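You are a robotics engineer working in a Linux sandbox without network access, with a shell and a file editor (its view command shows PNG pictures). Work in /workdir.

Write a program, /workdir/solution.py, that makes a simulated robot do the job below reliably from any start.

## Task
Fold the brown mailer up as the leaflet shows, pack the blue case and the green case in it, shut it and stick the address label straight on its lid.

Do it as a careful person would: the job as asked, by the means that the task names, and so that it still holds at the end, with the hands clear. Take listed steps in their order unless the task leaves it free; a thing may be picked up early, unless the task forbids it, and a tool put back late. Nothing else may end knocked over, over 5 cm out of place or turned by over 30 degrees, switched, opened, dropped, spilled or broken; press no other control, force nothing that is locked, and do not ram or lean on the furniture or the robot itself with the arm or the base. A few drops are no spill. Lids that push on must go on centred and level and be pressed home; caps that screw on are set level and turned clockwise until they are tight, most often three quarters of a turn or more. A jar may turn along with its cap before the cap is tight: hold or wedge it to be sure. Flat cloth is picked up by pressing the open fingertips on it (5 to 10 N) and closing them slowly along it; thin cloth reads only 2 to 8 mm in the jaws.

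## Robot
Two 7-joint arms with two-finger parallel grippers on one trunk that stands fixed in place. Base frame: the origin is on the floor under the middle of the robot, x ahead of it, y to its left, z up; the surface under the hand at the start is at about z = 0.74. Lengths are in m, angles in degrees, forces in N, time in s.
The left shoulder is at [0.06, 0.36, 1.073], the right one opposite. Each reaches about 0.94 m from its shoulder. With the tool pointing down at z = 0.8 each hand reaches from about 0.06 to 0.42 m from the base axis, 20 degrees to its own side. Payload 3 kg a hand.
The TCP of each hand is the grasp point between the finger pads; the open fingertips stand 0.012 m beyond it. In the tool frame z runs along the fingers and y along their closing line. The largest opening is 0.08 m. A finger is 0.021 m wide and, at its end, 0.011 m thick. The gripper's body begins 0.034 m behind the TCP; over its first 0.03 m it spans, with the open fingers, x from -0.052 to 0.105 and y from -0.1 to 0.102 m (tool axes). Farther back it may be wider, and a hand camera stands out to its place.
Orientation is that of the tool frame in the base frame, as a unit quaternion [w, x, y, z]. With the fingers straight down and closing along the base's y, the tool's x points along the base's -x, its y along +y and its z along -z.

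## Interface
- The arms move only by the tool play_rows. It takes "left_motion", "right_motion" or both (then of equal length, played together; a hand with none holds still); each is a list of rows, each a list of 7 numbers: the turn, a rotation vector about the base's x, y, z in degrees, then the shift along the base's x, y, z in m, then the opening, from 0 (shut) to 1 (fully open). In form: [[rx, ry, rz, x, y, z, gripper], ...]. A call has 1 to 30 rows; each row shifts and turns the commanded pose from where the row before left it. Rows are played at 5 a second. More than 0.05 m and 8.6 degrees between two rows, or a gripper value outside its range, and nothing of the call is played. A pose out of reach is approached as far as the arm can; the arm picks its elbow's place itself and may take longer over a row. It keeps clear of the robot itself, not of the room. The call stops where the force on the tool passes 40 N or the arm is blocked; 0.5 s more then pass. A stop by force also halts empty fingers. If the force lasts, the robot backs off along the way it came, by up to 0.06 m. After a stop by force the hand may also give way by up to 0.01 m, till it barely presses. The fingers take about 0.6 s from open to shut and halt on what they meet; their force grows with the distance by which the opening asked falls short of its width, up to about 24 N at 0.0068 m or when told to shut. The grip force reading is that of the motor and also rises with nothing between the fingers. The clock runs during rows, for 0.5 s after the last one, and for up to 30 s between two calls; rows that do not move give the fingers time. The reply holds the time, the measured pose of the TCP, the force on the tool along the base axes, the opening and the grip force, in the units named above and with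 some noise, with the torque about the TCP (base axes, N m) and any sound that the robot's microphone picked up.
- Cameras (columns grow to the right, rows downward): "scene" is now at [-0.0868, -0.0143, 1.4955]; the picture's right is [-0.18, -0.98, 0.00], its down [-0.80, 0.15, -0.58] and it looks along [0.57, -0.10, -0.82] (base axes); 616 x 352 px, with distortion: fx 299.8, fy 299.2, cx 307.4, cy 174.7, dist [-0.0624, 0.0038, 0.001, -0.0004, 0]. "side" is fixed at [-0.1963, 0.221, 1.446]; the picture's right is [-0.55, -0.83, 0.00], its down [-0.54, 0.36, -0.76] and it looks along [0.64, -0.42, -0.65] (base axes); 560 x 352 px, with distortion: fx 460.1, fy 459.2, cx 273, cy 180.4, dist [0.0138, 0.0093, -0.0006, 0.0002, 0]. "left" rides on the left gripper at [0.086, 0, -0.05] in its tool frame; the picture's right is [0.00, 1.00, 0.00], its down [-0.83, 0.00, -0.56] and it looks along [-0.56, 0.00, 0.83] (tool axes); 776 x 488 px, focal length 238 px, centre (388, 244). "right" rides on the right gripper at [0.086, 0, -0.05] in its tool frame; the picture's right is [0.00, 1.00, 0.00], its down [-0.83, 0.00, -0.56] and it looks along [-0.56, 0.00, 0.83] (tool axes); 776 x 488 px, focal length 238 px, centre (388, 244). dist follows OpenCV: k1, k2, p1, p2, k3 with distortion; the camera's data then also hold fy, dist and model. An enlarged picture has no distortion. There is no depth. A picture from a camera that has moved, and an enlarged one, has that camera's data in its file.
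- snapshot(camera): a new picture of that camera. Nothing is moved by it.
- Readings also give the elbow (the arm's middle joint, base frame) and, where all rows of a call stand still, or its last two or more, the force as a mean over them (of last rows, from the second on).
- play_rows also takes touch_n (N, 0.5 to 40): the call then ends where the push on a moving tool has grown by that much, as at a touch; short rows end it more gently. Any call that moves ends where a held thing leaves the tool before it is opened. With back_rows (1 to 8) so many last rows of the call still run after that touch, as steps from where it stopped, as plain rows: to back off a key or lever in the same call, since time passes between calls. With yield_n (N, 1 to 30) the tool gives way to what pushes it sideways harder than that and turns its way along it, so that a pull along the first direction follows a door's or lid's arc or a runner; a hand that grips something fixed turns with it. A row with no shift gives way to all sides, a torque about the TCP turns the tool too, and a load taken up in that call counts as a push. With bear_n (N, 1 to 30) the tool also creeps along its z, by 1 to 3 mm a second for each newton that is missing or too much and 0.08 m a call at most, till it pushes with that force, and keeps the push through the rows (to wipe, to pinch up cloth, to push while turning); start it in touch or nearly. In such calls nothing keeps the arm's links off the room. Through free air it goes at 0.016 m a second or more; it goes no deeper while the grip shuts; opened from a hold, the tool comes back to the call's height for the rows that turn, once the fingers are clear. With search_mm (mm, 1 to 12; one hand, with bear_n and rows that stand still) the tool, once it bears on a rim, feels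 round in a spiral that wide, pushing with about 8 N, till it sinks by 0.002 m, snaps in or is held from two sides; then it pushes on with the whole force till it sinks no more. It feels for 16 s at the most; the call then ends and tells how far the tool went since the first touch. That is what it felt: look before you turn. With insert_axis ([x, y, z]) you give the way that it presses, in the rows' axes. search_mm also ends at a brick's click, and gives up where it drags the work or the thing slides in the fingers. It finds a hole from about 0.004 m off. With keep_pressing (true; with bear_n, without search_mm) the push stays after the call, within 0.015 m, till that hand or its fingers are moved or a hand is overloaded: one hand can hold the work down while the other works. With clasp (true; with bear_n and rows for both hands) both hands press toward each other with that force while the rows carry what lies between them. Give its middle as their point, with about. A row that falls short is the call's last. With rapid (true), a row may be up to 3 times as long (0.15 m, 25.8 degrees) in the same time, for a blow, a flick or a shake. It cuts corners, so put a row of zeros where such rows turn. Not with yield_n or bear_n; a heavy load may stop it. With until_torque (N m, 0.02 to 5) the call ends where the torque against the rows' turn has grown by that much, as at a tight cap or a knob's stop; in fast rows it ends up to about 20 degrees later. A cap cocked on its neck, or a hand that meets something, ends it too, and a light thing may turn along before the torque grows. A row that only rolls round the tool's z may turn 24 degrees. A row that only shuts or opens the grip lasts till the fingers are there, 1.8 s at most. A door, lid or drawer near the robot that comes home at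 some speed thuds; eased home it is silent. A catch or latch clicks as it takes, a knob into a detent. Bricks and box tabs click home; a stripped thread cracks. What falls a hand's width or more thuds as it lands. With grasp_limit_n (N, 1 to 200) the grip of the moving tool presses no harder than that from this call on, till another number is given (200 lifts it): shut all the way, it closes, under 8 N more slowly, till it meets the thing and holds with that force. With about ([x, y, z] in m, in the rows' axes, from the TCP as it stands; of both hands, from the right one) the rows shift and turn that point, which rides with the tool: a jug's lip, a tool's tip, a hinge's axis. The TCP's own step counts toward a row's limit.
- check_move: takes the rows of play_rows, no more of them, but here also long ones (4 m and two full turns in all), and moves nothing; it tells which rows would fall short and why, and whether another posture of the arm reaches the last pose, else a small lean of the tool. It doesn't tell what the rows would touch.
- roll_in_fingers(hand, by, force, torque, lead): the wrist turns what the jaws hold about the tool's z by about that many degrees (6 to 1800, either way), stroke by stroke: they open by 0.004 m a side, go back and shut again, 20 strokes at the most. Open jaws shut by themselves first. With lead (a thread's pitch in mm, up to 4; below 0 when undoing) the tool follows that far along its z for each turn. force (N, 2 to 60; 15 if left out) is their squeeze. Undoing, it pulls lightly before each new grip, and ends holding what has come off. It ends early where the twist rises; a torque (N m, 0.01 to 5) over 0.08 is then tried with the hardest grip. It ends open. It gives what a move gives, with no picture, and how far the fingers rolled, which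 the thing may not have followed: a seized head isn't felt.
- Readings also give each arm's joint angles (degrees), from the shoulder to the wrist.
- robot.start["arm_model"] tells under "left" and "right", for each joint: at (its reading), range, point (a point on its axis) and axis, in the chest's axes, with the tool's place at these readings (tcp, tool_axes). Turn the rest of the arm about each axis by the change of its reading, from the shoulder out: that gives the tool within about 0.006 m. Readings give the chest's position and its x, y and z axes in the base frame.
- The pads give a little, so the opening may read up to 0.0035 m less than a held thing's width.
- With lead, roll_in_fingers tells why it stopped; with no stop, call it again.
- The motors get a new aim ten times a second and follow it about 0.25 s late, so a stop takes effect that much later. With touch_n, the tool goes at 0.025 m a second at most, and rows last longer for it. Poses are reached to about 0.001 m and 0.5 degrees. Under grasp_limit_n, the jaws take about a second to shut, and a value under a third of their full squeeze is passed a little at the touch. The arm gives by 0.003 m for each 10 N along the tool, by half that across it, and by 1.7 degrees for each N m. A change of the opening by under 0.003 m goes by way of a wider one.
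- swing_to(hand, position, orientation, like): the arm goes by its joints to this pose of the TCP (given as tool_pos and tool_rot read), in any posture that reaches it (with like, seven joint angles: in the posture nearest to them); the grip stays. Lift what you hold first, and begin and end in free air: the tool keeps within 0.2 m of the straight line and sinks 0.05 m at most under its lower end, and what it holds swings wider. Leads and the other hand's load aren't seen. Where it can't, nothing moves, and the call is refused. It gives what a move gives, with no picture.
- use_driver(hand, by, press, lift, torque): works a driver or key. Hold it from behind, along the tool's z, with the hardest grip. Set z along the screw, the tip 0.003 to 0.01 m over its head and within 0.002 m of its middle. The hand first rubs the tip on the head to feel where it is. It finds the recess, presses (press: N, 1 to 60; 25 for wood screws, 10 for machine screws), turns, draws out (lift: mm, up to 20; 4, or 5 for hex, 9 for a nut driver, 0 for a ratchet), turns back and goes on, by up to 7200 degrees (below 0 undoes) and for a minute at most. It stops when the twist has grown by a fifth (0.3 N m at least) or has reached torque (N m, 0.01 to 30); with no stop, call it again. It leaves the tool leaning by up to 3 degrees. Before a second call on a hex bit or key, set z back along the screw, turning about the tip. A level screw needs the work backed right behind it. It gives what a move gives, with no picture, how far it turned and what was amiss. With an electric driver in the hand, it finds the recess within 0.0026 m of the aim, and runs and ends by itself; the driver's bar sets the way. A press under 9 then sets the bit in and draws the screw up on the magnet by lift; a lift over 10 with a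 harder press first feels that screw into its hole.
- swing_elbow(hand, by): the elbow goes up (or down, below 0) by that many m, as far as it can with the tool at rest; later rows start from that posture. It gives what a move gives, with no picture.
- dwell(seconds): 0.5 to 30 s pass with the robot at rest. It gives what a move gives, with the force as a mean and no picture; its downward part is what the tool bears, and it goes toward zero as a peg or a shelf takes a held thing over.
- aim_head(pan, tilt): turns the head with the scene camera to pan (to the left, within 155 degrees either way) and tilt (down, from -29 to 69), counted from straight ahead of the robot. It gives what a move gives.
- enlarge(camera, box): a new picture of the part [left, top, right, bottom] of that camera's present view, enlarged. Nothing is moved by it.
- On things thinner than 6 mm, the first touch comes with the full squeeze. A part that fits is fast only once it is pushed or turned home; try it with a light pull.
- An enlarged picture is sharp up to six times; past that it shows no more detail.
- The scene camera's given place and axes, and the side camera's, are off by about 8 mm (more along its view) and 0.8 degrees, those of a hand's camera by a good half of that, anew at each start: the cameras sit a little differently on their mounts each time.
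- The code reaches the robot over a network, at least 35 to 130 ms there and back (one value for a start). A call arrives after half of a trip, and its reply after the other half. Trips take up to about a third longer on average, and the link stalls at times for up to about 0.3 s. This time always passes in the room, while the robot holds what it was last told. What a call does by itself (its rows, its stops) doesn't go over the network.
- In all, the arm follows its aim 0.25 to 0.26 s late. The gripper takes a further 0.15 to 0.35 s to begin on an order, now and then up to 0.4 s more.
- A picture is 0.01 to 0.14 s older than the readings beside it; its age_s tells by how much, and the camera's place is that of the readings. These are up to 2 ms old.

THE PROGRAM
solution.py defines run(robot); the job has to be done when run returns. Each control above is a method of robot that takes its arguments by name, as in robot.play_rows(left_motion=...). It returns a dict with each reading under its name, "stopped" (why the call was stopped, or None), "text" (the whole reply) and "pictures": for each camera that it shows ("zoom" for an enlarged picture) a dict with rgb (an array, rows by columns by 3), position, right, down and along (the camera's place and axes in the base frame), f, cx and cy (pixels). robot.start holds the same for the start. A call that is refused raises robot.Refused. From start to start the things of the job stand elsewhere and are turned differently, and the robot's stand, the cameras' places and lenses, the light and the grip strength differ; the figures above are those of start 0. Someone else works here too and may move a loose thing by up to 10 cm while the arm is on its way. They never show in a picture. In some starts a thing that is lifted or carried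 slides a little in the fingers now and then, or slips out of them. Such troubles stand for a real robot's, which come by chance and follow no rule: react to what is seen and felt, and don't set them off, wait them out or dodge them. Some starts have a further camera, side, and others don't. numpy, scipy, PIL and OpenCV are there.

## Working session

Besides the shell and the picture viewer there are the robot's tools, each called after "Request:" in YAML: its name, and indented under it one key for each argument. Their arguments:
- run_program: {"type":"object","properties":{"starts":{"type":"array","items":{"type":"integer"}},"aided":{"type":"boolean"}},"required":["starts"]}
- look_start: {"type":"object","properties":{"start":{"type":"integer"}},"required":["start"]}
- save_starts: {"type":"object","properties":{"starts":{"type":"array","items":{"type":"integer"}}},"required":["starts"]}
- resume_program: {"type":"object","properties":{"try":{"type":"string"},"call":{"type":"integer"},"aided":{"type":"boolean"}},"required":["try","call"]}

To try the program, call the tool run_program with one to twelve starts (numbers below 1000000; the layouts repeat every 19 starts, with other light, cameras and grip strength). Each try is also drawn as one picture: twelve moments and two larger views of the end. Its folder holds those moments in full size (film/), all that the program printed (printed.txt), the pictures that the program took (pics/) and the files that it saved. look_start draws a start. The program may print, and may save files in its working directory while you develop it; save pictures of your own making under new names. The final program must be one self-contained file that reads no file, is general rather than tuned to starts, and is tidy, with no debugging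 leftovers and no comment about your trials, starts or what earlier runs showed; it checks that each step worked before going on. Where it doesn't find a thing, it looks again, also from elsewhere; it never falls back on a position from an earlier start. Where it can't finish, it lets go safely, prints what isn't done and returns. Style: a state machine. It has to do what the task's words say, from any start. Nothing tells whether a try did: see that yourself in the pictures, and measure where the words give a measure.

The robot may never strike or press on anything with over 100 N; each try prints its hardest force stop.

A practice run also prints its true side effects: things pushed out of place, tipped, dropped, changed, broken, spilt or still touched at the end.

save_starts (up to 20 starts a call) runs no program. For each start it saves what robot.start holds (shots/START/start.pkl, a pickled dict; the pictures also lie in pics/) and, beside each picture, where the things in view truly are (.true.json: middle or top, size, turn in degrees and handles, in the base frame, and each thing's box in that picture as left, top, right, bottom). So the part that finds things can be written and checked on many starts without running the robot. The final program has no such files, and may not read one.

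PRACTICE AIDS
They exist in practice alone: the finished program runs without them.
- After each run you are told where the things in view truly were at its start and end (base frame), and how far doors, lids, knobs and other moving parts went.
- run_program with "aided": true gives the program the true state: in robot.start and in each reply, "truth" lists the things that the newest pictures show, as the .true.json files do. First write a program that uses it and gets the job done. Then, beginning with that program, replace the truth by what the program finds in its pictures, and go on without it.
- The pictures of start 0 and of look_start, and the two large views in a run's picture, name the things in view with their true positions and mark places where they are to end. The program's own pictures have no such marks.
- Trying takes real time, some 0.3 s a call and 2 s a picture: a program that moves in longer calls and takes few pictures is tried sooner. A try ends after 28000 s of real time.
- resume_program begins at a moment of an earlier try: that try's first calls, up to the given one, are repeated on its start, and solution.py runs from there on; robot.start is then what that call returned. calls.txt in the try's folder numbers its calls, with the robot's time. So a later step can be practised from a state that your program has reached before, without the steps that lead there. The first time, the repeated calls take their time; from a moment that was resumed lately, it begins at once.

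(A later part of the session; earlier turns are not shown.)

```bash
cd /workdir/dev; cat core.py kin.py
```

```text
import re
from dataclasses import dataclass

import cv2
import numpy as np
from scipy.optimize import least_squares
from scipy.spatial.transform import Rotation

MM = 1e-3
UP = np.array([0.0, 0.0, 1.0])
HANDS = ("left", "right")
FULL_OPENING = 80.0
TIP = 12.0      # mm from the TCP to the fingertips
GIVE = 0.3      # mm by which the arm gives for each newton along the tool
FINGER = 11.0   # mm, thickness of a fingertip


class Trouble(Exception):
    """A step did not go as it should."""


# ---------------------------------------------------------------- geometry

def vec(*values):
    return np.array(values, float)


def unit(v):
    return np.asarray(v, float) / np.linalg.norm(v)


def cos(degrees):
    return np.cos(np.radians(degrees))


def sin(degrees):
    return np.sin(np.radians(degrees))


def wrap(degrees, period=360):
    return (degrees + period / 2) % period - period / 2


def turn(axis, degrees):
    return Rotation.from_rotvec(unit(axis) * degrees, degrees=True).as_matrix()


def turn_between(start, end):
    return Rotation.from_matrix(end @ start.T).as_rotvec(degrees=True)


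@dataclass
class Pose:
    """A hand: its TCP (m), its axes and its opening (mm)."""
    p: np.ndarray
    R: np.ndarray
    width: float

    def shifted(self, by):
        return Pose(self.p + by, self.R, self.width)

    def raised(self, mm):
        return self.shifted(UP * mm * MM)

    def backed(self, mm):
        return self.shifted(-self.R[:, 2] * mm * MM)

    def opened(self, width):
        return Pose(self.p, self.R, width)

    def turned(self, axis, degrees, about):
        R = turn(axis, degrees)
        return Pose(about + R @ (self.p - about), R @ self.R, self.width)


@dataclass
class Site:
    """Axes on the table, in mm. With side = -1, x is mirrored, so one path serves both ends of the mailer."""
    origin: np.ndarray
    yaw: float
    side: int = 1

    def facing(self, side):
        return Site(self.origin, self.yaw, side)

    def vector(self, v):
        return turn(UP, self.yaw) @ (np.asarray(v, float) * [self.side, 1, 1])

    def point(self, at):
        return self.origin + self.vector(at) * MM

    def components(self, v):
        return (turn(UP, self.yaw).T @ v) * [self.side, 1, 1]

    def local(self, p):
        return self.components(p - self.origin) / MM

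    def grip(self, at, along, camera, width, toward=None, by=0.0):
        """The pose with the fingers along `along` and the fingertips' middle at `at`.

        With `toward`, it is the point `by` mm to that side on the closing line that lies at `at`.
        """
        z = unit(self.vector(along))
        y = unit(np.cross(z, self.vector(camera)))
        p = self.point(at) - z * TIP * MM
        if toward is not None:
            p = p - y * np.sign(y @ self.vector(toward)) * by * MM
        return Pose(p, np.column_stack([np.cross(y, z), y, z]), width)


DOWN, FRONT, BACK, INWARD, OUTWARD = vec(0, 0, -1), vec(0, -1, 0), vec(0, 1, 0), vec(-1, 0, 0), vec(1, 0, 0)


def leaning(toward, degrees):
    """The fingers' direction for a hand that leans over to that side."""
    return DOWN * cos(degrees) - unit(toward) * sin(degrees)


def hand_at(side):
    return "right" if side > 0 else "left"


# ---------------------------------------------------------------- motion

class Hands:
    """Plays paths of poses and keeps track of what each hand was last told."""

    def __init__(self, robot):
        self.robot = robot
        self.reply = robot.start if "left_tool_pos" in robot.start else robot.dwell(seconds=0.5)
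        self.aim = {hand: self.measured(hand) for hand in HANDS}
        self.arms = {hand: Arm(robot.start["arm_model"][hand], self.reply) for hand in HANDS}
        self.heard = ""
        self.patience = 4

    def measured(self, hand):
        w, x, y, z = self.reply[hand + "_tool_rot"]
        return Pose(np.array(self.reply[hand + "_tool_pos"]), Rotation.from_quat([x, y, z, w]).as_matrix(),
                    self.width(hand))

    def width(self, hand):
        return float(np.clip(self.reply[hand + "_gripper_width"] / MM, 0, FULL_OPENING))

    def force(self, hand):
        return np.array(self.reply[hand + "_force"])

    def torque(self, hand):
        return np.array(self.reply[hand + "_ft_torque"])

    def take_over(self, hand):
        self.aim[hand] = self.measured(hand).opened(self.aim[hand].width)

    def rows(self, hand, path, step, swing):
        """Cuts a path into rows of at most `step` mm and `swing` degrees."""
        rows, last = [], self.aim[hand]
        for pose in path:
            spin, shift = turn_between(last.R, pose.R), pose.p - last.p
            count = max(1, int(np.ceil(max(np.linalg.norm(shift) / MM / step, np.linalg.norm(spin) / swing) - 1e-6)))
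            rows += [[*spin / count, *shift / count, np.clip(pose.width / FULL_OPENING, 0, 1)]] * count
            last = pose
        return [[float(value) for value in row] for row in rows]

    def play(self, hand, path, step=45, swing=8, rest=0, **options):
        """Plays a path. Returns why it was stopped, or None. Card that shifts in the fingers does not end it."""
        rows = self.rows(hand, path, step, swing)
        rows += [[0.0] * 6 + rows[-1][6:]] * rest
        poses = [self.aim[hand]]
        for row in rows:
            last = poses[-1]
            poses.append(Pose(last.p + row[3:6], Rotation.from_rotvec(row[:3], degrees=True).as_matrix() @ last.R, row[6] * FULL_OPENING))
        for first in range(0, len(rows), 30):
            self.reply = self.robot.play_rows(**{hand + "_motion": rows[first:first + 30]}, **options)
            self.heard += self.reply["text"]
            stopped, end = self.reply["stopped"], min(first + 30, len(rows))
            self.aim[hand] = Pose(self.aim[hand].p + poses[end].p - poses[first].p, poses[end].R, poses[end].width)
            if stopped or "out of reach" in self.reply["text"]:
                for each in HANDS:
                    self.take_over(each)
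                row = re.search(r"in row (\d+)", stopped or "")
                if row and "left the tool" in stopped and self.patience > 0:
                    self.patience -= 1; print('LEFT TOOL row',first+int(row[1]),'of',len(rows),'w',self.width(hand))
                    return self.play(hand, poses[first + int(row[1]):], **options)
                return stopped or "out of reach"
            if "bear_n" in options:
                aim = self.aim[hand]
                axis = vec(*options.get("insert_axis", aim.R[:, 2]))
                crept = (self.measured(hand).p - aim.p - GIVE * MM * self.force(hand)) @ axis
                self.aim[hand] = aim.shifted(axis * crept)
        self.patience = 4
        return None

    def move(self, hand, *path, **options):
        """Plays a path that has to run to its end."""
        stopped = self.play(hand, path, **options)
        if stopped:
            raise Trouble(f"the {hand} hand was stopped: {stopped}")

    def bear(self, hand, newtons, rest=3, **options):
        self.move(hand, self.aim[hand], rest=rest, bear_n=newtons, **options)

    def swing(self, hand, pose):
        """Goes to a pose by the joints, into a posture with the elbow up."""
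        cost, angles = self.arms[hand].posture(pose)
        if np.isinf(cost):
            raise Trouble(f"the {hand} hand cannot reach its place")
        x, y, z, w = Rotation.from_matrix(pose.R).as_quat()
        self.reply = self.robot.swing_to(hand=hand, position=pose.p.tolist(), orientation=[w, x, y, z],
                                         like=np.degrees(angles).tolist())
        self.aim[hand] = pose.opened(self.aim[hand].width)
        if self.reply["stopped"]:
            self.take_over(hand)
            raise Trouble(f"the {hand} hand was stopped: {self.reply['stopped']}")


class Arm:
    """Kinematics of one arm, used to choose postures with the elbow up and the joints off their limits."""

    def __init__(self, model, reply):
        chest, axes = np.array(reply["chest position"]), np.array(reply["chest axes"]).T
        self.at = np.radians(model["at"])
        self.low, self.high = np.radians(model["range"]).T
        self.points = chest + np.array(model["point"]) @ axes.T
        self.axes = np.array([unit(axes @ axis) for axis in model["axis"]])
        self.tcp = chest + axes @ model["tcp"]
        self.tool = Rotation.from_matrix(axes @ np.array(model["tool_axes"]).T).as_matrix()

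    def chain(self, q):
        """The joints' points and axes, the TCP and the tool's axes at these angles."""
        R, shift, points, axes = np.eye(3), np.zeros(3), [], []
        for point, axis, step in zip(self.points, self.axes, Rotation.from_rotvec(self.axes * (q - self.at)[:, None]).as_matrix()):
            points.append(R @ point + shift)
            axes.append(R @ axis)
            shift = shift + R @ (point - step @ point)
            R = R @ step
        return np.array(points), np.array(axes), R @ self.tcp + shift, R @ self.tool

    def solve(self, pose, seed):
        """Returns (cost, joint angles) of a comfortable posture near `seed`; the cost is infinite out of reach."""
        weights = np.diag([0.15, 0.1, 0.6, 0, 0.25, 0.1, 0.15])
        easy = np.radians([0, 0, 0, 110, 0, 70, -45])
        margin = np.radians(25)

        def residuals(q):
            points, _, tcp, R = self.chain(q)
            crowded = np.maximum(0, margin - np.minimum(q - self.low, self.high - q))
            return np.r_[(tcp - pose.p) * 300, np.radians(turn_between(pose.R, R)) * 60, weights @ (q - easy), 3 * crowded]

        def slopes(q):
            points, axes, tcp, _ = self.chain(q)
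            crowded = 1.0 * (self.high - q < margin) - 1.0 * (q - self.low < margin)
            return np.vstack([np.cross(axes, tcp - points).T * 300, axes.T * 60, weights, 3 * np.diag(crowded)])

        fit = least_squares(residuals, np.clip(seed, self.low + 0.02, self.high - 0.02), slopes,
                            bounds=(self.low + 0.01, self.high - 0.01), max_nfev=60, ftol=1e-4)
        return (fit.cost if np.linalg.norm(fit.fun[:6]) < 0.5 else np.inf), fit.x

    def posture(self, pose):
        seeds = (np.radians([20, 20, 0, 110, 0, 55, roll]) for roll in (-140, -45, 60))
        return min((self.solve(pose, seed) for seed in seeds), key=lambda found: found[0])
```

```bash
cd /workdir/dev; cat fold.py
```

```text
# ---------------------------------------------------------------- the blank (mm; x along the base, y toward the lid)

CARD = 3.0
HINGE_Z = CARD / 2
WALL_Y = 45.6        # front and back creases
WALL = 58.0          # height of the walls
RIM_Z = WALL + CARD
EAR_X = 80.0
SIDE_X = 83.2        # creases of the outer side walls
FLAP_X = 204.5       # ends of the side flaps
INNER_X = 76.5       # the inner walls, once rolled in
LID = 87.6
WING_X = 72.0
TUCK_Y = WALL_Y + WALL + LID
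TUCK = 50.8
MIDDLE = (0, 30, 0)  # the flat blank needs least room when it turns about this point
BITE = 22.0          # how far the fingers reach past a flap's edge
CRUISE = 250.0       # height of the fingertips on the way


@dataclass
class Flap:
    """A flap of the flat blank: a point of its crease, where it points and its length."""
    name: str
    crease: np.ndarray
    outward: np.ndarray
    length: float
    span: float = 70.0  # between the fingers that crease it

    def at(self, out, up):
        return self.crease + self.outward * out + UP * up

    def rim(self, angle, radius=None):
        """A point of the flap's outer face, as (out, up), with the flap bent up by that angle."""
        radius = radius or self.length
        return radius * cos(angle) + HINGE_Z * sin(angle), HINGE_Z + radius * sin(angle) - HINGE_Z * cos(angle)


FRONT_WALL = Flap("front wall", vec(26, -WALL_Y, 0), FRONT, WALL)
TUCK_FLAP = Flap("tuck flap", vec(10, TUCK_Y, 0), BACK, TUCK, 64)
SIDE_FLAP = Flap("side flap", vec(FLAP_X - 60, 0, 0), OUTWARD, 60)


class Folder:
    """The folding moves. A site's side tells at which end of the mailer, and with which hand, a move is made."""

    def __init__(self, hands):
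        self.hands = hands

    def travel(self, site, pose, height=CRUISE):
        """Up, over and down to a pose."""
        hands, hand = self.hands, hand_at(site.side)
        start, level = hands.aim[hand], site.origin[2] + (height + TIP) * MM
        if start.p[2] < level - MM or start.width != pose.width:
            hands.move(hand, start.shifted(UP * max(0.0, level - start.p[2])), start.shifted(UP * max(0.0, level - start.p[2])).opened(pose.width))
        hands.swing(hand, pose.shifted(UP * max(0.0, level - pose.p[2]))); note('travel', hand)
        hands.move(hand, pose)

    def land(self, hand, pose):
        """Comes down to just over a pose and feels for the surface."""
        self.hands.move(hand, pose.raised(3), step=4, rest=2)
        self.hands.bear(hand, 4, rest=5, insert_axis=DOWN.tolist())

    def press(self, hand, pose, newtons):
        self.land(hand, pose)
        self.hands.bear(hand, newtons / 2, rest=2, insert_axis=DOWN.tolist())
        self.hands.bear(hand, newtons, rest=4, insert_axis=DOWN.tolist(), keep_pressing=True); note('hold', hand)

    def hold_flap(self, site):
        """Pins the blank down with two fingertips on a side flap."""
        pose = site.grip((138, 0, CARD + 3.7), leaning(OUTWARD, 25), OUTWARD, 64)
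        self.travel(site, pose.raised(18), 110)
        self.press(hand_at(site.side), pose, 24)

    def hold_wall(self, site):
        """Pins the box down with two fingertips on a finished side wall."""
        pose = site.grip((78, 0, RIM_Z + 8.2), leaning(OUTWARD, 70), UP, 54)
        self.travel(site, pose.raised(15).backed(40), 130)
        self.hands.move(hand_at(site.side), pose.raised(15))
        self.press(hand_at(site.side), pose, 18)

    def let_go(self, site):
        hand = hand_at(site.side)
        pose = self.hands.aim[hand].raised(20)
        self.hands.move(hand, pose, pose.backed(50))

    def meet_edge(self, site, flap, newtons, angle=0):
        """Pushes sideways against a flap's edge. Returns the hand's pose as a function of where (out, up) that edge is to be."""
        hands, hand = self.hands, hand_at(site.side)
        outward, before = site.vector(flap.outward), hands.aim[hand]
        hands.bear(hand, newtons, rest=10, insert_axis=(-outward).tolist()); note('met', hand)
        start = hands.aim[hand]
        if (before.p - start.p) @ outward > 24 * MM:
            raise Trouble(f"the edge of the {flap.name} was not met")
        return lambda out, up: start.shifted(outward * (out - flap.length * cos(angle)) * MM).raised(up - flap.length * sin(angle))

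    def catch_edge(self, site, flap, pose, newtons):
        """Sets a fingertip on the table beside a flat flap and pushes it against the flap's edge."""
        hands, hand = self.hands, hand_at(site.side)
        self.travel(site, pose.raised(18), 90)
        self.land(hand, pose); note('landed', hand)
        hands.move(hand, hands.aim[hand].raised(GIVE * hands.force(hand)[2]), rest=1)
        return self.meet_edge(site, flap, newtons)

    def load_centre(self, hand, toward):
        """How far (mm) to that side of the TCP the fingertips' push acts."""
        force, tips = self.hands.force(hand), self.hands.measured(hand).R[:, 2] * TIP * MM
        moment = self.hands.torque(hand) - np.cross(tips, force)
        return moment @ np.cross(toward, UP) / max(force[2], 1.0) / MM

    def rock_flap(self, site, flap, camera):
        """Creases a flap: one fingertip pins the card, the other pad squeezes the flap's edge, and the hand rocks over."""
        hands, hand = self.hands, hand_at(site.side)
        lean = np.degrees(CARD / (flap.span + FINGER)) + 0.1
        pose = site.grip(flap.at(flap.length + 4, 0.5), leaning(flap.outward, lean), camera, flap.span + 10, flap.outward, flap.span / 2 + 5)
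        outward = site.vector(flap.outward)
        axis = np.cross(outward, UP)
        self.travel(site, pose.raised(18), 70)
        self.land(hand, pose); c=[]
        hands.move(hand, hands.aim[hand].opened(flap.span + 3), bear_n=4, grasp_limit_n=9)
        hands.bear(hand, 10, rest=1)
        hands.bear(hand, 15)
        for _ in range(4):
            centre = self.load_centre(hand, outward) / (flap.span / 2 + FINGER / 2); c.append(centre*100)
            if -0.5 < centre < 0.35:
                break
            pose = hands.aim[hand]
            hands.move(hand, pose.turned(axis, 0.5 * np.sign(centre), pose.p), rest=2, bear_n=15)
        hands.move(hand, hands.aim[hand].opened(0), bear_n=15)
        width = hands.width(hand)

        def rocked(angle):
            return hands.aim[hand].turned(axis, angle, hands.measured(hand).p - (outward * (width / 2 + 8) + UP * TIP) * MM)

        hands.move(hand, rocked(0.7 * (1 + centre)), rest=1, bear_n=15)
        lacking = 2.5 - hands.force(hand) @ outward
        if lacking > 1:
            hands.move(hand, hands.aim[hand].shifted(-outward * min(lacking / 2, 2.5) * MM), step=1, rest=1, bear_n=15)
        note('sq%s %.1f'%(np.round(c),lacking),hand)
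        stopped = hands.play(hand, [rocked(angle) for angle in np.cumsum([0.5, 1, 1, 1, 1, 1.5, 1.5] + [2] * 12)], bear_n=15); note('rocked', hand)
        slipped = stopped or hands.width(hand) < width - 16
        pose = hands.aim[hand].opened(hands.width(hand) + 4).raised(GIVE * 15 + 2)
        hands.move(hand, pose.opened(0), rest=1)
        hands.move(hand, pose, grasp_limit_n=200)
        away = outward * MM
        hands.move(hand, pose.raised(8).shifted(6 * away), pose.raised(14).shifted(26 * away), pose.raised(40).shifted(32 * away), step=7, rest=1); note('set', None, hand)
        if slipped:
            raise Trouble(f"the {flap.name} slipped off the finger")

    def take_flap(self, site, flap, camera):
        """Slides a finger under a creased flap, pinches it and stands it upright."""
        hands, hand = self.hands, hand_at(site.side)
        lean, bite = 25, 14

        def jaws(angle, lean, width):
            along = leaning(flap.outward, lean)
            return site.grip(flap.at(*flap.rim(angle)) + along * bite, along, camera, width, flap.outward, width / 2)

        start = jaws(20, lean, 46)
        outside = start.shifted(site.vector(flap.outward) * 10 * MM)
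        self.travel(site, outside.raised(15), 70)
        hands.move(hand, outside, start, step=5); note('under', hand, 'now')
        hands.move(hand, *[jaws(a, lean, w) for a, w in ((20, 38), (21, 30), (22, 23), (24, 17), (28, 13), (34, 10), (41, 7), (49, 4), (57, 2), (65, 0))], step=4, rest=2); note('taken', hand, 'now')
        upright = site.grip(flap.at(0, HINGE_Z + flap.length - bite + 2), DOWN, camera, 0)
        hands.move(hand, upright, step=4, swing=4, rest=1); note('upright', hand, 'now')
        if not 0.5 < hands.width(hand) < 5:
            raise Trouble(f"the {flap.name} is not between the fingers")

    def carry(self, site, goal):
        """Turns and shifts the blank that the hand holds by a flap."""
        hand = hand_at(site.side)
        pose, by = self.hands.aim[hand], wrap(goal.yaw - site.yaw)
        self.hands.move(hand, *[pose.turned(UP, by * part, site.origin).shifted((goal.origin - site.origin) * part) for part in np.linspace(0.1, 1, 10)], step=15, swing=6, rest=1)

    def drop_flap(self, site, flap):
        hands, hand = self.hands, hand_at(site.side)
        pose, outward = hands.aim[hand], site.vector(flap.outward)
        hands.move(hand, *[pose.opened(width).shifted(outward * (width / 2 - 2) * MM) for width in (8, 16, 24, 32, 40, 50)], rest=1)
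        hands.move(hand, hands.aim[hand].raised(30), step=15); note('loose', hand, 'now')

    def pinch_upright(self, site, flap, camera):
        """Stands a creased flap up with one pad, against the other hand's hold, and pinches it."""
        hands, hand = self.hands, hand_at(site.side)
        length = flap.length

        def pad(out, up, width=60):
            return site.grip(flap.at(out, up + 1.5), leaning(OUTWARD, 10), camera, width, flap.outward, width / 2)

        self.travel(site, pad(length + 6, 20), 90)
        hands.move(hand, pad(length + 6, 4), pad(length - 2, 4), step=5); note('pad', hand, 'now')
        hands.move(hand, *[pad(length * cos(a) - 1, length * sin(a) - low) for a, low in ((26, 14), (34, 14), (42, 14), (50, 15), (60, 18))], step=5); note('60', hand, 'now')
        hands.move(hand, *[pad(out, length - BITE, width) for out, width in ((17, 52), (13, 44), (9, 36), (6, 28), (4, 20), (3, 12), (1, 2))], step=6)
        hands.move(hand, hands.aim[hand].opened(0), rest=1); note('pinch', hand, 'now')
        if not 0.5 < hands.width(hand) < 5:
            raise Trouble(f"the {flap.name} is not between the fingers")

    def fold_back_wall(self, site):
        """Pinches the tuck and draws lid and wall far over the base, so that the wall springs back upright."""
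        hands, hand = self.hands, hand_at(site.side)

        def drawn(angle, radius=WALL + LID + 1):
            lean = np.interp(angle, [70, 155], [0, LEAN])
            reach = TUCK - BITE - HINGE_Z
            return site.grip((TUCK_FLAP.crease[0], WALL_Y + radius * cos(angle) - reach * sin(lean), HINGE_Z + radius * sin(angle) + reach * cos(lean)),
                             turn(OUTWARD, lean) @ leaning(OUTWARD, 10), OUTWARD, 0)

        self.pinch_upright(site, TUCK_FLAP, OUTWARD)
        hands.move(hand, *[drawn(a) for a in range(10, 91, 10)], step=20); note('90', hand, True)
        hands.move(hand, *[drawn(a) for a in (100, 110, 120, 130, 140, 150, 158)], step=20, rest=2); note('over', hand, True)
        hands.move(hand, *[drawn(a, WALL + LID) for a in (140, 120, 100, 84)], step=30)
        hands.move(hand, hands.aim[hand].opened(40), rest=1)
        hands.move(hand, hands.aim[hand].raised(45))

    def fold_front_wall(self, site):
        """Pushes the half-raised front wall far over the base, so that it springs back upright."""
        hands, hand = self.hands, hand_at(site.side)
        flap = FRONT_WALL

        def pad(out, up):
            return site.grip(flap.at(out, up), leaning(OUTWARD, 10), OUTWARD, 0, BACK, FINGER)

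        def tip(angle, radius):
            return pad(*flap.rim(angle, radius))

        self.travel(site, tip(40, 50).shifted(site.vector(FRONT) * 15 * MM), 90)
        hands.move(hand, *[tip(a, r) for a, r in ((45, 44), (60, 44), (75, 45), (90, 46))], step=8); note('90', hand, 'now')
        hands.move(hand, *[tip(a, r) for a, r in ((105, 46), (120, 46), (135, 44), (143, 42), (149, 41))], step=8, rest=2); note('over', hand, 'now')
        hands.bear(hand, 15, insert_axis=DOWN.tolist()); note('15N', hand, 'now'); hands.bear(hand, 26, rest=5, insert_axis=DOWN.tolist()); note('26N', hand, 'now')
        hands.move(hand, *[tip(a, 46) for a in (125, 100, 80)], pad(16, 66), step=20)

    def fold_ear(self, site, end):
        """Sweeps an ear round with one finger, then squeezes it against its wall. `end` is 1 at the back, -1 at the front."""
        hands, hand = self.hands, hand_at(site.side)
        along, wall = leaning(OUTWARD, 62), WALL_Y + 6

        def finger(x, y):
            return site.grip((EAR_X + x, end * (wall + y), 32), along, UP, 46, (0, -end, 0), (46 + FINGER) / 2)

        def jaws(x, y, width):
            return site.grip((EAR_X + x, end * (wall + y), 32), along, UP, width)

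        start = finger(33, 32)
        if np.linalg.norm(turn_between(hands.aim[hand].R, start.R)) > 5:
            self.travel(site, start.backed(45), 130)
        hands.move(hand, start.backed(45), start)
        hands.move(hand, *[finger(x, y) for x, y in EAR], step=7); note('swept', hand, 'now')
        hands.move(hand, *[jaws(-15, y, width) for y, width in ((2, 38), (0, 28), (-2, 18), (-3, 9))], rest=4); note('squeezed', hand, 'now')
        hands.move(hand, *[jaws(x, y, width) for x, y, width in ((-15, -6, 26), (-13, -10, 42), (-6, -12, 52), (10, -12, 52))], step=6)
        hands.move(hand, hands.aim[hand].backed(65))

    def crease_side(self, site, angle=0):
        """Bends a flat side flap's inner wall up by its edge, so that a finger gets under it afterwards."""
        hands, hand = self.hands, hand_at(site.side)
        flap = SIDE_FLAP
        edge = self.catch_edge(site, flap, site.grip(flap.at(flap.length + 14, 0) + FRONT * 22, DOWN, INWARD, 0), 3.5)
        path = [edge(r * cos(a), r * sin(a)) for a, r in ((3, 59.5), (7, 59), (12, 59), (20, 59), (30, 59), (40, 59.5), (50, 60), (60, 61), (70, 62))]
        hands.move(hand, *path, step=6); note('70', hand, 'now')
        hands.move(hand, edge(45, 50), edge(70, 35), edge(72, 50), step=20); note('creased', hand, 'now')

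    def roll_side(self, site):
        """Raises a side flap with one finger, rolls its inner wall over the ears and squeezes the two walls together."""
        hands, hand = self.hands, hand_at(site.side)

        def finger(x, z, width, lean):
            return site.grip((x, -6, z), leaning(OUTWARD, lean), FRONT, width, INWARD, width / 2 + FINGER)

        def behind(outer, bend, width, lean):
            """The inner finger behind the inner wall, 16 mm from its edge."""
            inner = outer + bend
            edge = vec(SIDE_X, HINGE_Z) + HINGE_Z * vec(sin(inner), -cos(inner))
            edge += sum(length * vec(cos(a), sin(a)) for length, a in ((WALL, outer), (6.7, outer + bend / 2), (59.5, inner)))
            face = max(inner, 112 - lean)
            return finger(*edge - 16 * vec(cos(face), sin(face)), width, lean)

        def jaws(x, z, width):
            return site.grip((x, -6, z), DOWN, FRONT, width)

        self.travel(site, finger(FLAP_X + 16, 25, 0, 18), 110)
        hands.move(hand, finger(FLAP_X + 16, 7, 0, 18), step=8)
        hands.move(hand, *[behind(*stage) for stage in ((0, 24, 0, 18), (4, 34, 0, 19), (10, 42, 0, 20), (22, 54, 0, 22), (35, 62, 10, 25), (50, 70, 30, 25), (65, 76, 50, 25))], step=9); note('up', hand, 'now')
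        hands.move(hand, *[behind(*stage) for stage in ((75, 80, 58, 25), (82, 86, 52, 22), (88, 94, 46, 17))], step=7); note('flat', hand, 'now')
        hands.move(hand, *[finger(x, z, 43, lean) for x, z, lean in ((33, 50, 12), (33, 40, 8), (32, 30, 4), (32, 20, 0))], step=5); note('down', hand, 'now')
        hands.move(hand, *[jaws(x, 19, width) for x, width in ((68, 38), (72, 31), (75, 24), (78, 17), (80, 10), (80, 0))], rest=3); note('shut', hand, 'now')
        hands.move(hand, jaws(80, 19, 30), rest=1); note('opened', hand, 'now')
        hands.move(hand, jaws(80, 80, 30))
EAR=((33,12),(32,2),(29,-6),(23,-14),(15,-21),(4,-25),(-8,-25),(-15,-23))
```

```bash
cd /workdir/dev; cat dbg.py e22.py e23.py t.py t6.py t7.py clear.py mk.sh pr.sh
```

```text
np.set_printoptions(precision=1,suppress=True,linewidth=220)
class D: pass
def short(n): return {'lid':'lid','tuck flap':'tuck'}.get(n[13:],''.join(w[0] for w in n[13:].split()))
def truth(cam=None):
    R=D.H.robot
    if type(R).__name__=='Mock': T=R.truth()
    else:
        T=D.H.reply.get('truth') or []
        if cam: T=R.snapshot(camera=cam).get('truth') or []
    for t in T: D.T[t['name']+(str(round(t['centre'][1],1)) if t['name']=='case' else '')]=t
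    return T
def locate(cam='scene'):
    T={t['name']:t for t in truth(cam)}; t=T.get('brown mailer') or D.T['brown mailer']; c=vec(*t['centre']); yaw=t['yaw']
    for k in('outer wall','inner wall'):
        if 'brown mailer left '+k in T and 'brown mailer right '+k in T and 'pivot' in T['brown mailer left '+k] and not t.get('exact'):
            d=vec(*T['brown mailer right '+k]['pivot'])-T['brown mailer left '+k]['pivot']; yaw=(yaw+np.degrees(np.arctan2(d[1],d[0])))/2
    D.S=Site(vec(c[0],c[1],.74),yaw); return D.S
def note(what,hand=None,look=False):
    H=D.H; S=D.S; s='%-8s t=%.0f'%(what,H.reply['clock'])
    if hand:
        m=H.measured(hand); s+=' %s p%s e%s F%s T%s w%.1f'%(hand[0],S.local(m.p),S.components(m.p-H.aim[hand].p)*1000,S.components(H.force(hand)),S.components(H.torque(hand))*100,H.width(hand))
        if what=='travel': s+=' q%s elbow%s'%(np.round(H.reply[hand+'_joint angles']).astype(int),np.round(np.array(H.reply.get(hand+'_elbow',0))*100))
    snd=[l for l in H.heard[getattr(D,'n',0):].split('\n') if 'sound' in l or 'click' in l or 'left the' in l]; D.n=len(H.heard)
    if type(H.robot).__name__=='Mock':
        if look: H.robot.log(what)
        return
    print(s,snd or '',end='' if look else '\n')
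    if look:
        if look is True and D.pics: zoom()
        T=truth(look if look in HANDS else hand if (D.cam or look=='now') and hand else None)
        if look is True and D.pics: T=T+D.Z
        print(' |',' '.join('%s=%.0f'%kv for kv in {short(t['name']):t['now'] for t in T if 'now' in t and abs(t['now'])>1}.items()),*['@%s %.0f %.0f'%(S.local(vec(*t['centre'])).round(),wrap(t['yaw']-S.yaw),t['tilt']) for t in T if t['name']=='brown mailer'][-1:])
def zoom(P=None,size=.2,cam='scene'):
    if type(D.H.robot).__name__=='Mock': return
    R=D.H.robot; c=D.cams.get(cam) or D.cams.setdefault(cam,R.snapshot(camera=cam)['pictures'][cam])
    d=(D.S.point((0,20,40)) if P is None else P)-c['position']; z=d@c['along']; u=c['f']*(d@c['right'])/z+c['cx']; v=c['f']*(d@c['down'])/z+c['cy']
    Hh,W=c['rgb'].shape[:2]; w=c['f']*size/z; h=w*Hh/W
    D.Z=R.enlarge(camera=cam,box=[int(max(0,u-w)),int(max(0,v-h)),int(min(W,u+w)),int(min(Hh,v+h))]).get('truth') or []
def run(robot):
    D.T={}; D.cams={}; D.Z=[]; D.pics=True; D.cam=False; D.H=Hands(robot); D.F=Folder(D.H); locate('scene')
    try: main(D.H,D.F,D.S)
    except (Trouble,robot.Refused) as e:
        print('TROUBLE',e,[l[:200] for l in D.H.reply['text'].split('\n') if not l.startswith(('clock','left_','right_','chest','head'))]); note('trouble','left'); note('trouble','right',True)
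def here(side=1): truth('right' if side>0 else 'left'); return locate('scene').facing(side)
def tries(H,f,side,*a,n=4):
    for k in range(n):
        try: return f(here(side),*a)
        except Trouble as e:
            print('RETRY',str(e)[:260]); h=hand_at(side)
            if k==n-1: raise
            H.move(h,H.aim[h].opened(max(H.aim[h].width,H.width(h)+6))); H.move(h,H.aim[h].raised(30))
LEAN=10
def crease(H,F,flap,side=1,least=22):
    for k in range(7):
        try: tries(H,F.rock_flap,side,flap,OUTWARD,n=1)
        except Trouble: h=hand_at(side); H.move(h,H.aim[h].raised(25),grasp_limit_n=200)
        truth(hand_at(side)) if 'brown mailer '+flap.name not in D.T else 0
        if D.T.get('brown mailer '+flap.name,{}).get('now',0)>=least: return
def main(H,F,S):
    crease(H,F,FRONT_WALL)
    tries(H,F.take_flap,1,FRONT_WALL,OUTWARD,n=1); F.carry(D.S,Site(vec(.44,-.11,.74),-90)); F.drop_flap(D.S,FRONT_WALL)
    crease(H,F,TUCK_FLAP)
    H.move('right',H.aim['right'].raised(80).shifted(vec(-.1,-.1,0)))
    F.hold_flap(here(-1))
    tries(H,F.fold_front_wall,1,n=1); note('FRONT','right',True)
    tries(H,F.fold_back_wall,1,n=2); note('BACK','right',True)
    F.fold_ear(here(),-1); note('EAR','right',True)
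    F.fold_ear(here(),1); note('EAR','right',True)
    F.let_go(S.facing(-1)); F.hold_flap(here(1))
    F.fold_ear(here(-1),-1); note('EAR','left',True)
    F.fold_ear(here(-1),1); note('EAR','left',True)
def rock(F,site,flap,camera,S,N,pre,shift):
    hands,hand=F.hands,hand_at(site.side)
    lean = np.degrees(CARD / (flap.span + FINGER)) + 0.1
    pose = site.grip(flap.at(flap.length + 4, 0.5), leaning(flap.outward, lean), camera, flap.span + 10, flap.outward, flap.span / 2 + 5)
    outward = site.vector(flap.outward); axis = np.cross(outward, UP)
    hands.move(hand,hands.aim[hand].opened(pose.width)); hands.swing(hand,pose.raised(70)); hands.move(hand,pose.raised(18))
    F.land(hand, pose); c=[]
    def rel():
        T={t['name']:t for t in truth(hand)}; t=T.get('brown mailer tuck flap'); m=hands.measured(hand); w=hands.width(hand)
        y=m.R[:,1]*np.sign(m.R[:,1]@outward); tip=m.p+y*w/2*MM+m.R[:,2]*TIP*MM
        return 'a%.0f gap%.1f z%.1f w%.1f H%.1f c%.1f|'%(t['now'],(tip-t['centre'])@outward/MM-25.4,(tip[2]-.74)/MM,w,hands.force(hand)@outward,F.load_centre(hand,outward)/(w/2+5.5))
    o=rel()
    if not pre: hands.move(hand, hands.aim[hand].opened(flap.span + 3), bear_n=4, grasp_limit_n=S)
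    hands.bear(hand, 10, rest=1); hands.bear(hand, N)
    for _ in range(4):
        centre = F.load_centre(hand, outward) / (hands.width(hand) / 2 + FINGER / 2)
        if -0.5 < centre < 0.35: break
        pose = hands.aim[hand]; hands.move(hand, pose.turned(axis, 0.5 * np.sign(centre), pose.p), rest=2, bear_n=N)
    def piv(): return hands.measured(hand).p - (outward * (hands.width(hand) / 2 + 8) + UP * TIP) * MM
    if pre: hands.move(hand,hands.aim[hand].turned(axis,pre*(1+centre),piv()),rest=1,bear_n=N)
    hands.move(hand, hands.aim[hand].opened(0), bear_n=N, grasp_limit_n=S); o+=rel()
    if shift:
        if not pre: hands.move(hand,hands.aim[hand].turned(axis,.7*(1+centre),piv()),rest=1,bear_n=N)
        hands.move(hand,hands.aim[hand].shifted(-outward*shift*MM),step=1,rest=1,bear_n=N); o+=rel()
    pose,pivot=hands.aim[hand],piv()
    st=hands.play(hand,[pose.turned(axis,a,pivot) for a in np.cumsum([.5,.5,1,1,1,1,1.5,1.5,2,2])],bear_n=N); o+=rel()
    print(S,N,pre,shift,o,(st or '')[:60])
    hands.move(hand,hands.aim[hand].opened(hands.width(hand)+6).raised(GIVE*N+2),rest=1,grasp_limit_n=200); hands.move(hand,hands.aim[hand].raised(25))
def main(H,F,S):
    for k in range(4):
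        for v in ((9,15,0,0),(9,15,0,4),(9,15,.8,0),(11,17,.8,3)):
            try: rock(F,here(),TUCK_FLAP,OUTWARD,*v)
            except Trouble as e: print(v,'STOP',str(e)[28:100]); H.move('right',H.aim['right'].raised(25),grasp_limit_n=200)
"""harness: exec library + mock; call setup(...)"""
import sys; sys.path.insert(0,'/workdir/dev')
from mock import Mock
exec(''.join(open('/workdir/dev/'+f).read() for f in('core.py','kin.py','fold.py','dbg.py')))
QUIET=[False]
def note(what,hand=None,look=False):
    if look and not QUIET[0]: D.H.robot.log(what)
def setup(err=(0,0,0),zerr=0,**kw):
    r=Mock(c=(.5,0),yaw=-90,edge=.2,**kw); D.T={}; D.H=Hands(r); D.F=Folder(D.H); D.err=err; D.zerr=zerr; return r,D.H,D.F
def here(side=1):
    S=locate(); return Site(S.point((D.err[0],D.err[1],D.zerr)),S.yaw+D.err[2],side)
def par(f,jobs):
    import multiprocessing as mp,io,contextlib
    global _w
    def _w(j):
        o=io.StringIO()
        with contextlib.redirect_stdout(o):
            try: f(*j)
            except Trouble as e: print('TROUBLE',e); D.H.robot.log('x')
        return '%s %s'%(j,o.getvalue())
    with mp.Pool(2) as p:
        for s in p.imap(_w,jobs): print(s,end='',flush=True)
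exec(open('/workdir/dev/t.py').read())
def f(err,dahl,end):
    r,H,F=setup(err,sets=dict(fw=82,bw=76,lid=11,rfe=-6,lfe=-6,tuck=-13),dahl=dahl); QUIET[0]=True
    F.hold_flap(here(-1)); r.touch={}; r.hi[:]=0; F.fold_ear(here(),end); r.log('')
par(f,[(e,d,end) for end in(-1,1) for e,d in(((0,0,0),1),((3,3,0),-1),((-3,3,0),1),((3,-3,0),1),((-3,-3,0),-1))])
exec(open('/workdir/dev/t.py').read())
def f(err):
    r,H,F=setup(err,sets=dict(fw=80,bw=74,lid=11,rfe=87,lfe=87,rbe=88,lbe=88,tuck=-13)); QUIET[0]=err!=(0,0,0)
    F.hold_flap(here(-1)); r.touch={}; r.hi[:]=0
    import re
    log=r.log
    def short(t):
        import io,contextlib; o=io.StringIO()
        with contextlib.redirect_stdout(o): log(t)
        print(re.sub(r' (tuck|lid|[lr][fb]e|fw|bw)=\S+','',o.getvalue()),end='')
    r.log=short
    F.crease_side(here()); r.log('raised')
    if not QUIET[0]: r.roll(.6,az=0,el=8,size=.3,at=(.5,-.11,.82))
    F.roll_side(here()); r.log('end')
    if r.frames: r.save(6)
par(f,[(e,) for e in((0,0,0),(3,3,0))])
import ast,numpy as np
src=''.join(open('/workdir/dev/'+f).read() for f in('core.py','kin.py','fold.py')); exec(src)
np.set_printoptions(precision=3,suppress=True,linewidth=200)
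model=ast.literal_eval(open('/workdir/runs/002_start4/printed.txt').read().split('\n')[1]); rep={'chest position':[0,0,1.0723],'chest axes':np.eye(3)}
ARM={h:Arm(model[h],rep) for h in HANDS}
def balls(arm,q):
    BS=1 if arm is ARM['right'] else -1
    P,A,t,R=arm.chain(q); A[4]*=BS; w=P[5]-A[5]*((P[5]-P[4])@A[5]); out=[]
    def seg(n,a,b,r): out.extend((n,a+(b-a)*s,r) for s in np.linspace(0,1,max(2,int(np.linalg.norm(b-a)/.02))))
    seg('upper',P[1],P[2],.06); seg('elbow',P[3]-A[3]*.06,P[3]+A[3]*.06,.06); seg('fore',w-A[4]*.33,w-A[4]*.2,.06)
    seg('bulge',w-A[4]*.2+BS*A[5]*.07,w+BS*A[5]*.085,.045); seg('w',w,w+BS*A[5]*.06,.052); seg('l6',w,t-R[:,2]*.21,.052); seg('l7',t-R[:,2]*.25,t-R[:,2]*.13,.045)
    for z in(.055,.085): seg('hand',t-R[:,2]*z-R[:,1]*.078,t-R[:,2]*z+R[:,1]*.078,.026)
    seg('cam',t+R@[.03,0,-.097],t+R@[.095,0,-.067],.018); seg('blk',t+R@[-.038,0,-.06],t+R@[-.038,0,-.07],.017)
    return out
BS=-1
def gap(ql,qr):
    a,b=balls(ARM['left'],ql),balls(ARM['right'],qr); d=np.linalg.norm(np.array([x[1] for x in a])[:,None]-np.array([x[1] for x in b]),axis=2)-np.array([x[2] for x in a])[:,None]-[x[2] for x in b]
    i,j=np.unravel_index(d.argmin(),d.shape); return round(d.min()*1000),a[i][0],b[j][0]
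def family(arm,pose,q3s=(-60,-40,-20,0,20,40,60)):
    out=[]
    for q3 in q3s:
        best=None
        for roll in(-140,-45,60):
            def res(q):
                P,A,t,R=arm.chain(q); return np.r_[(t-pose.p)*300,np.radians(turn_between(pose.R,R))*60,(q[2]-np.radians(q3))*5]
            f=least_squares(res,np.radians([20,20,q3,110,0,55,roll]),bounds=(arm.low+.02,arm.high-.02),max_nfev=60)
            if f.cost<.05 and (best is None or abs(f.x[4])<abs(best[4])): best=f.x
        out.append(best)
    return out
#!/bin/bash
cd /workdir/dev; cat core.py kin.py fold.py dbg.py "$@" > ../solution.py
python /workdir/dev/stub.py
#!/bin/bash
d=$(ls -d /workdir/runs/${1:-*}* | tail -1); grep -v '^travel' $d/printed.txt | cut -c1-${2:-215}
```

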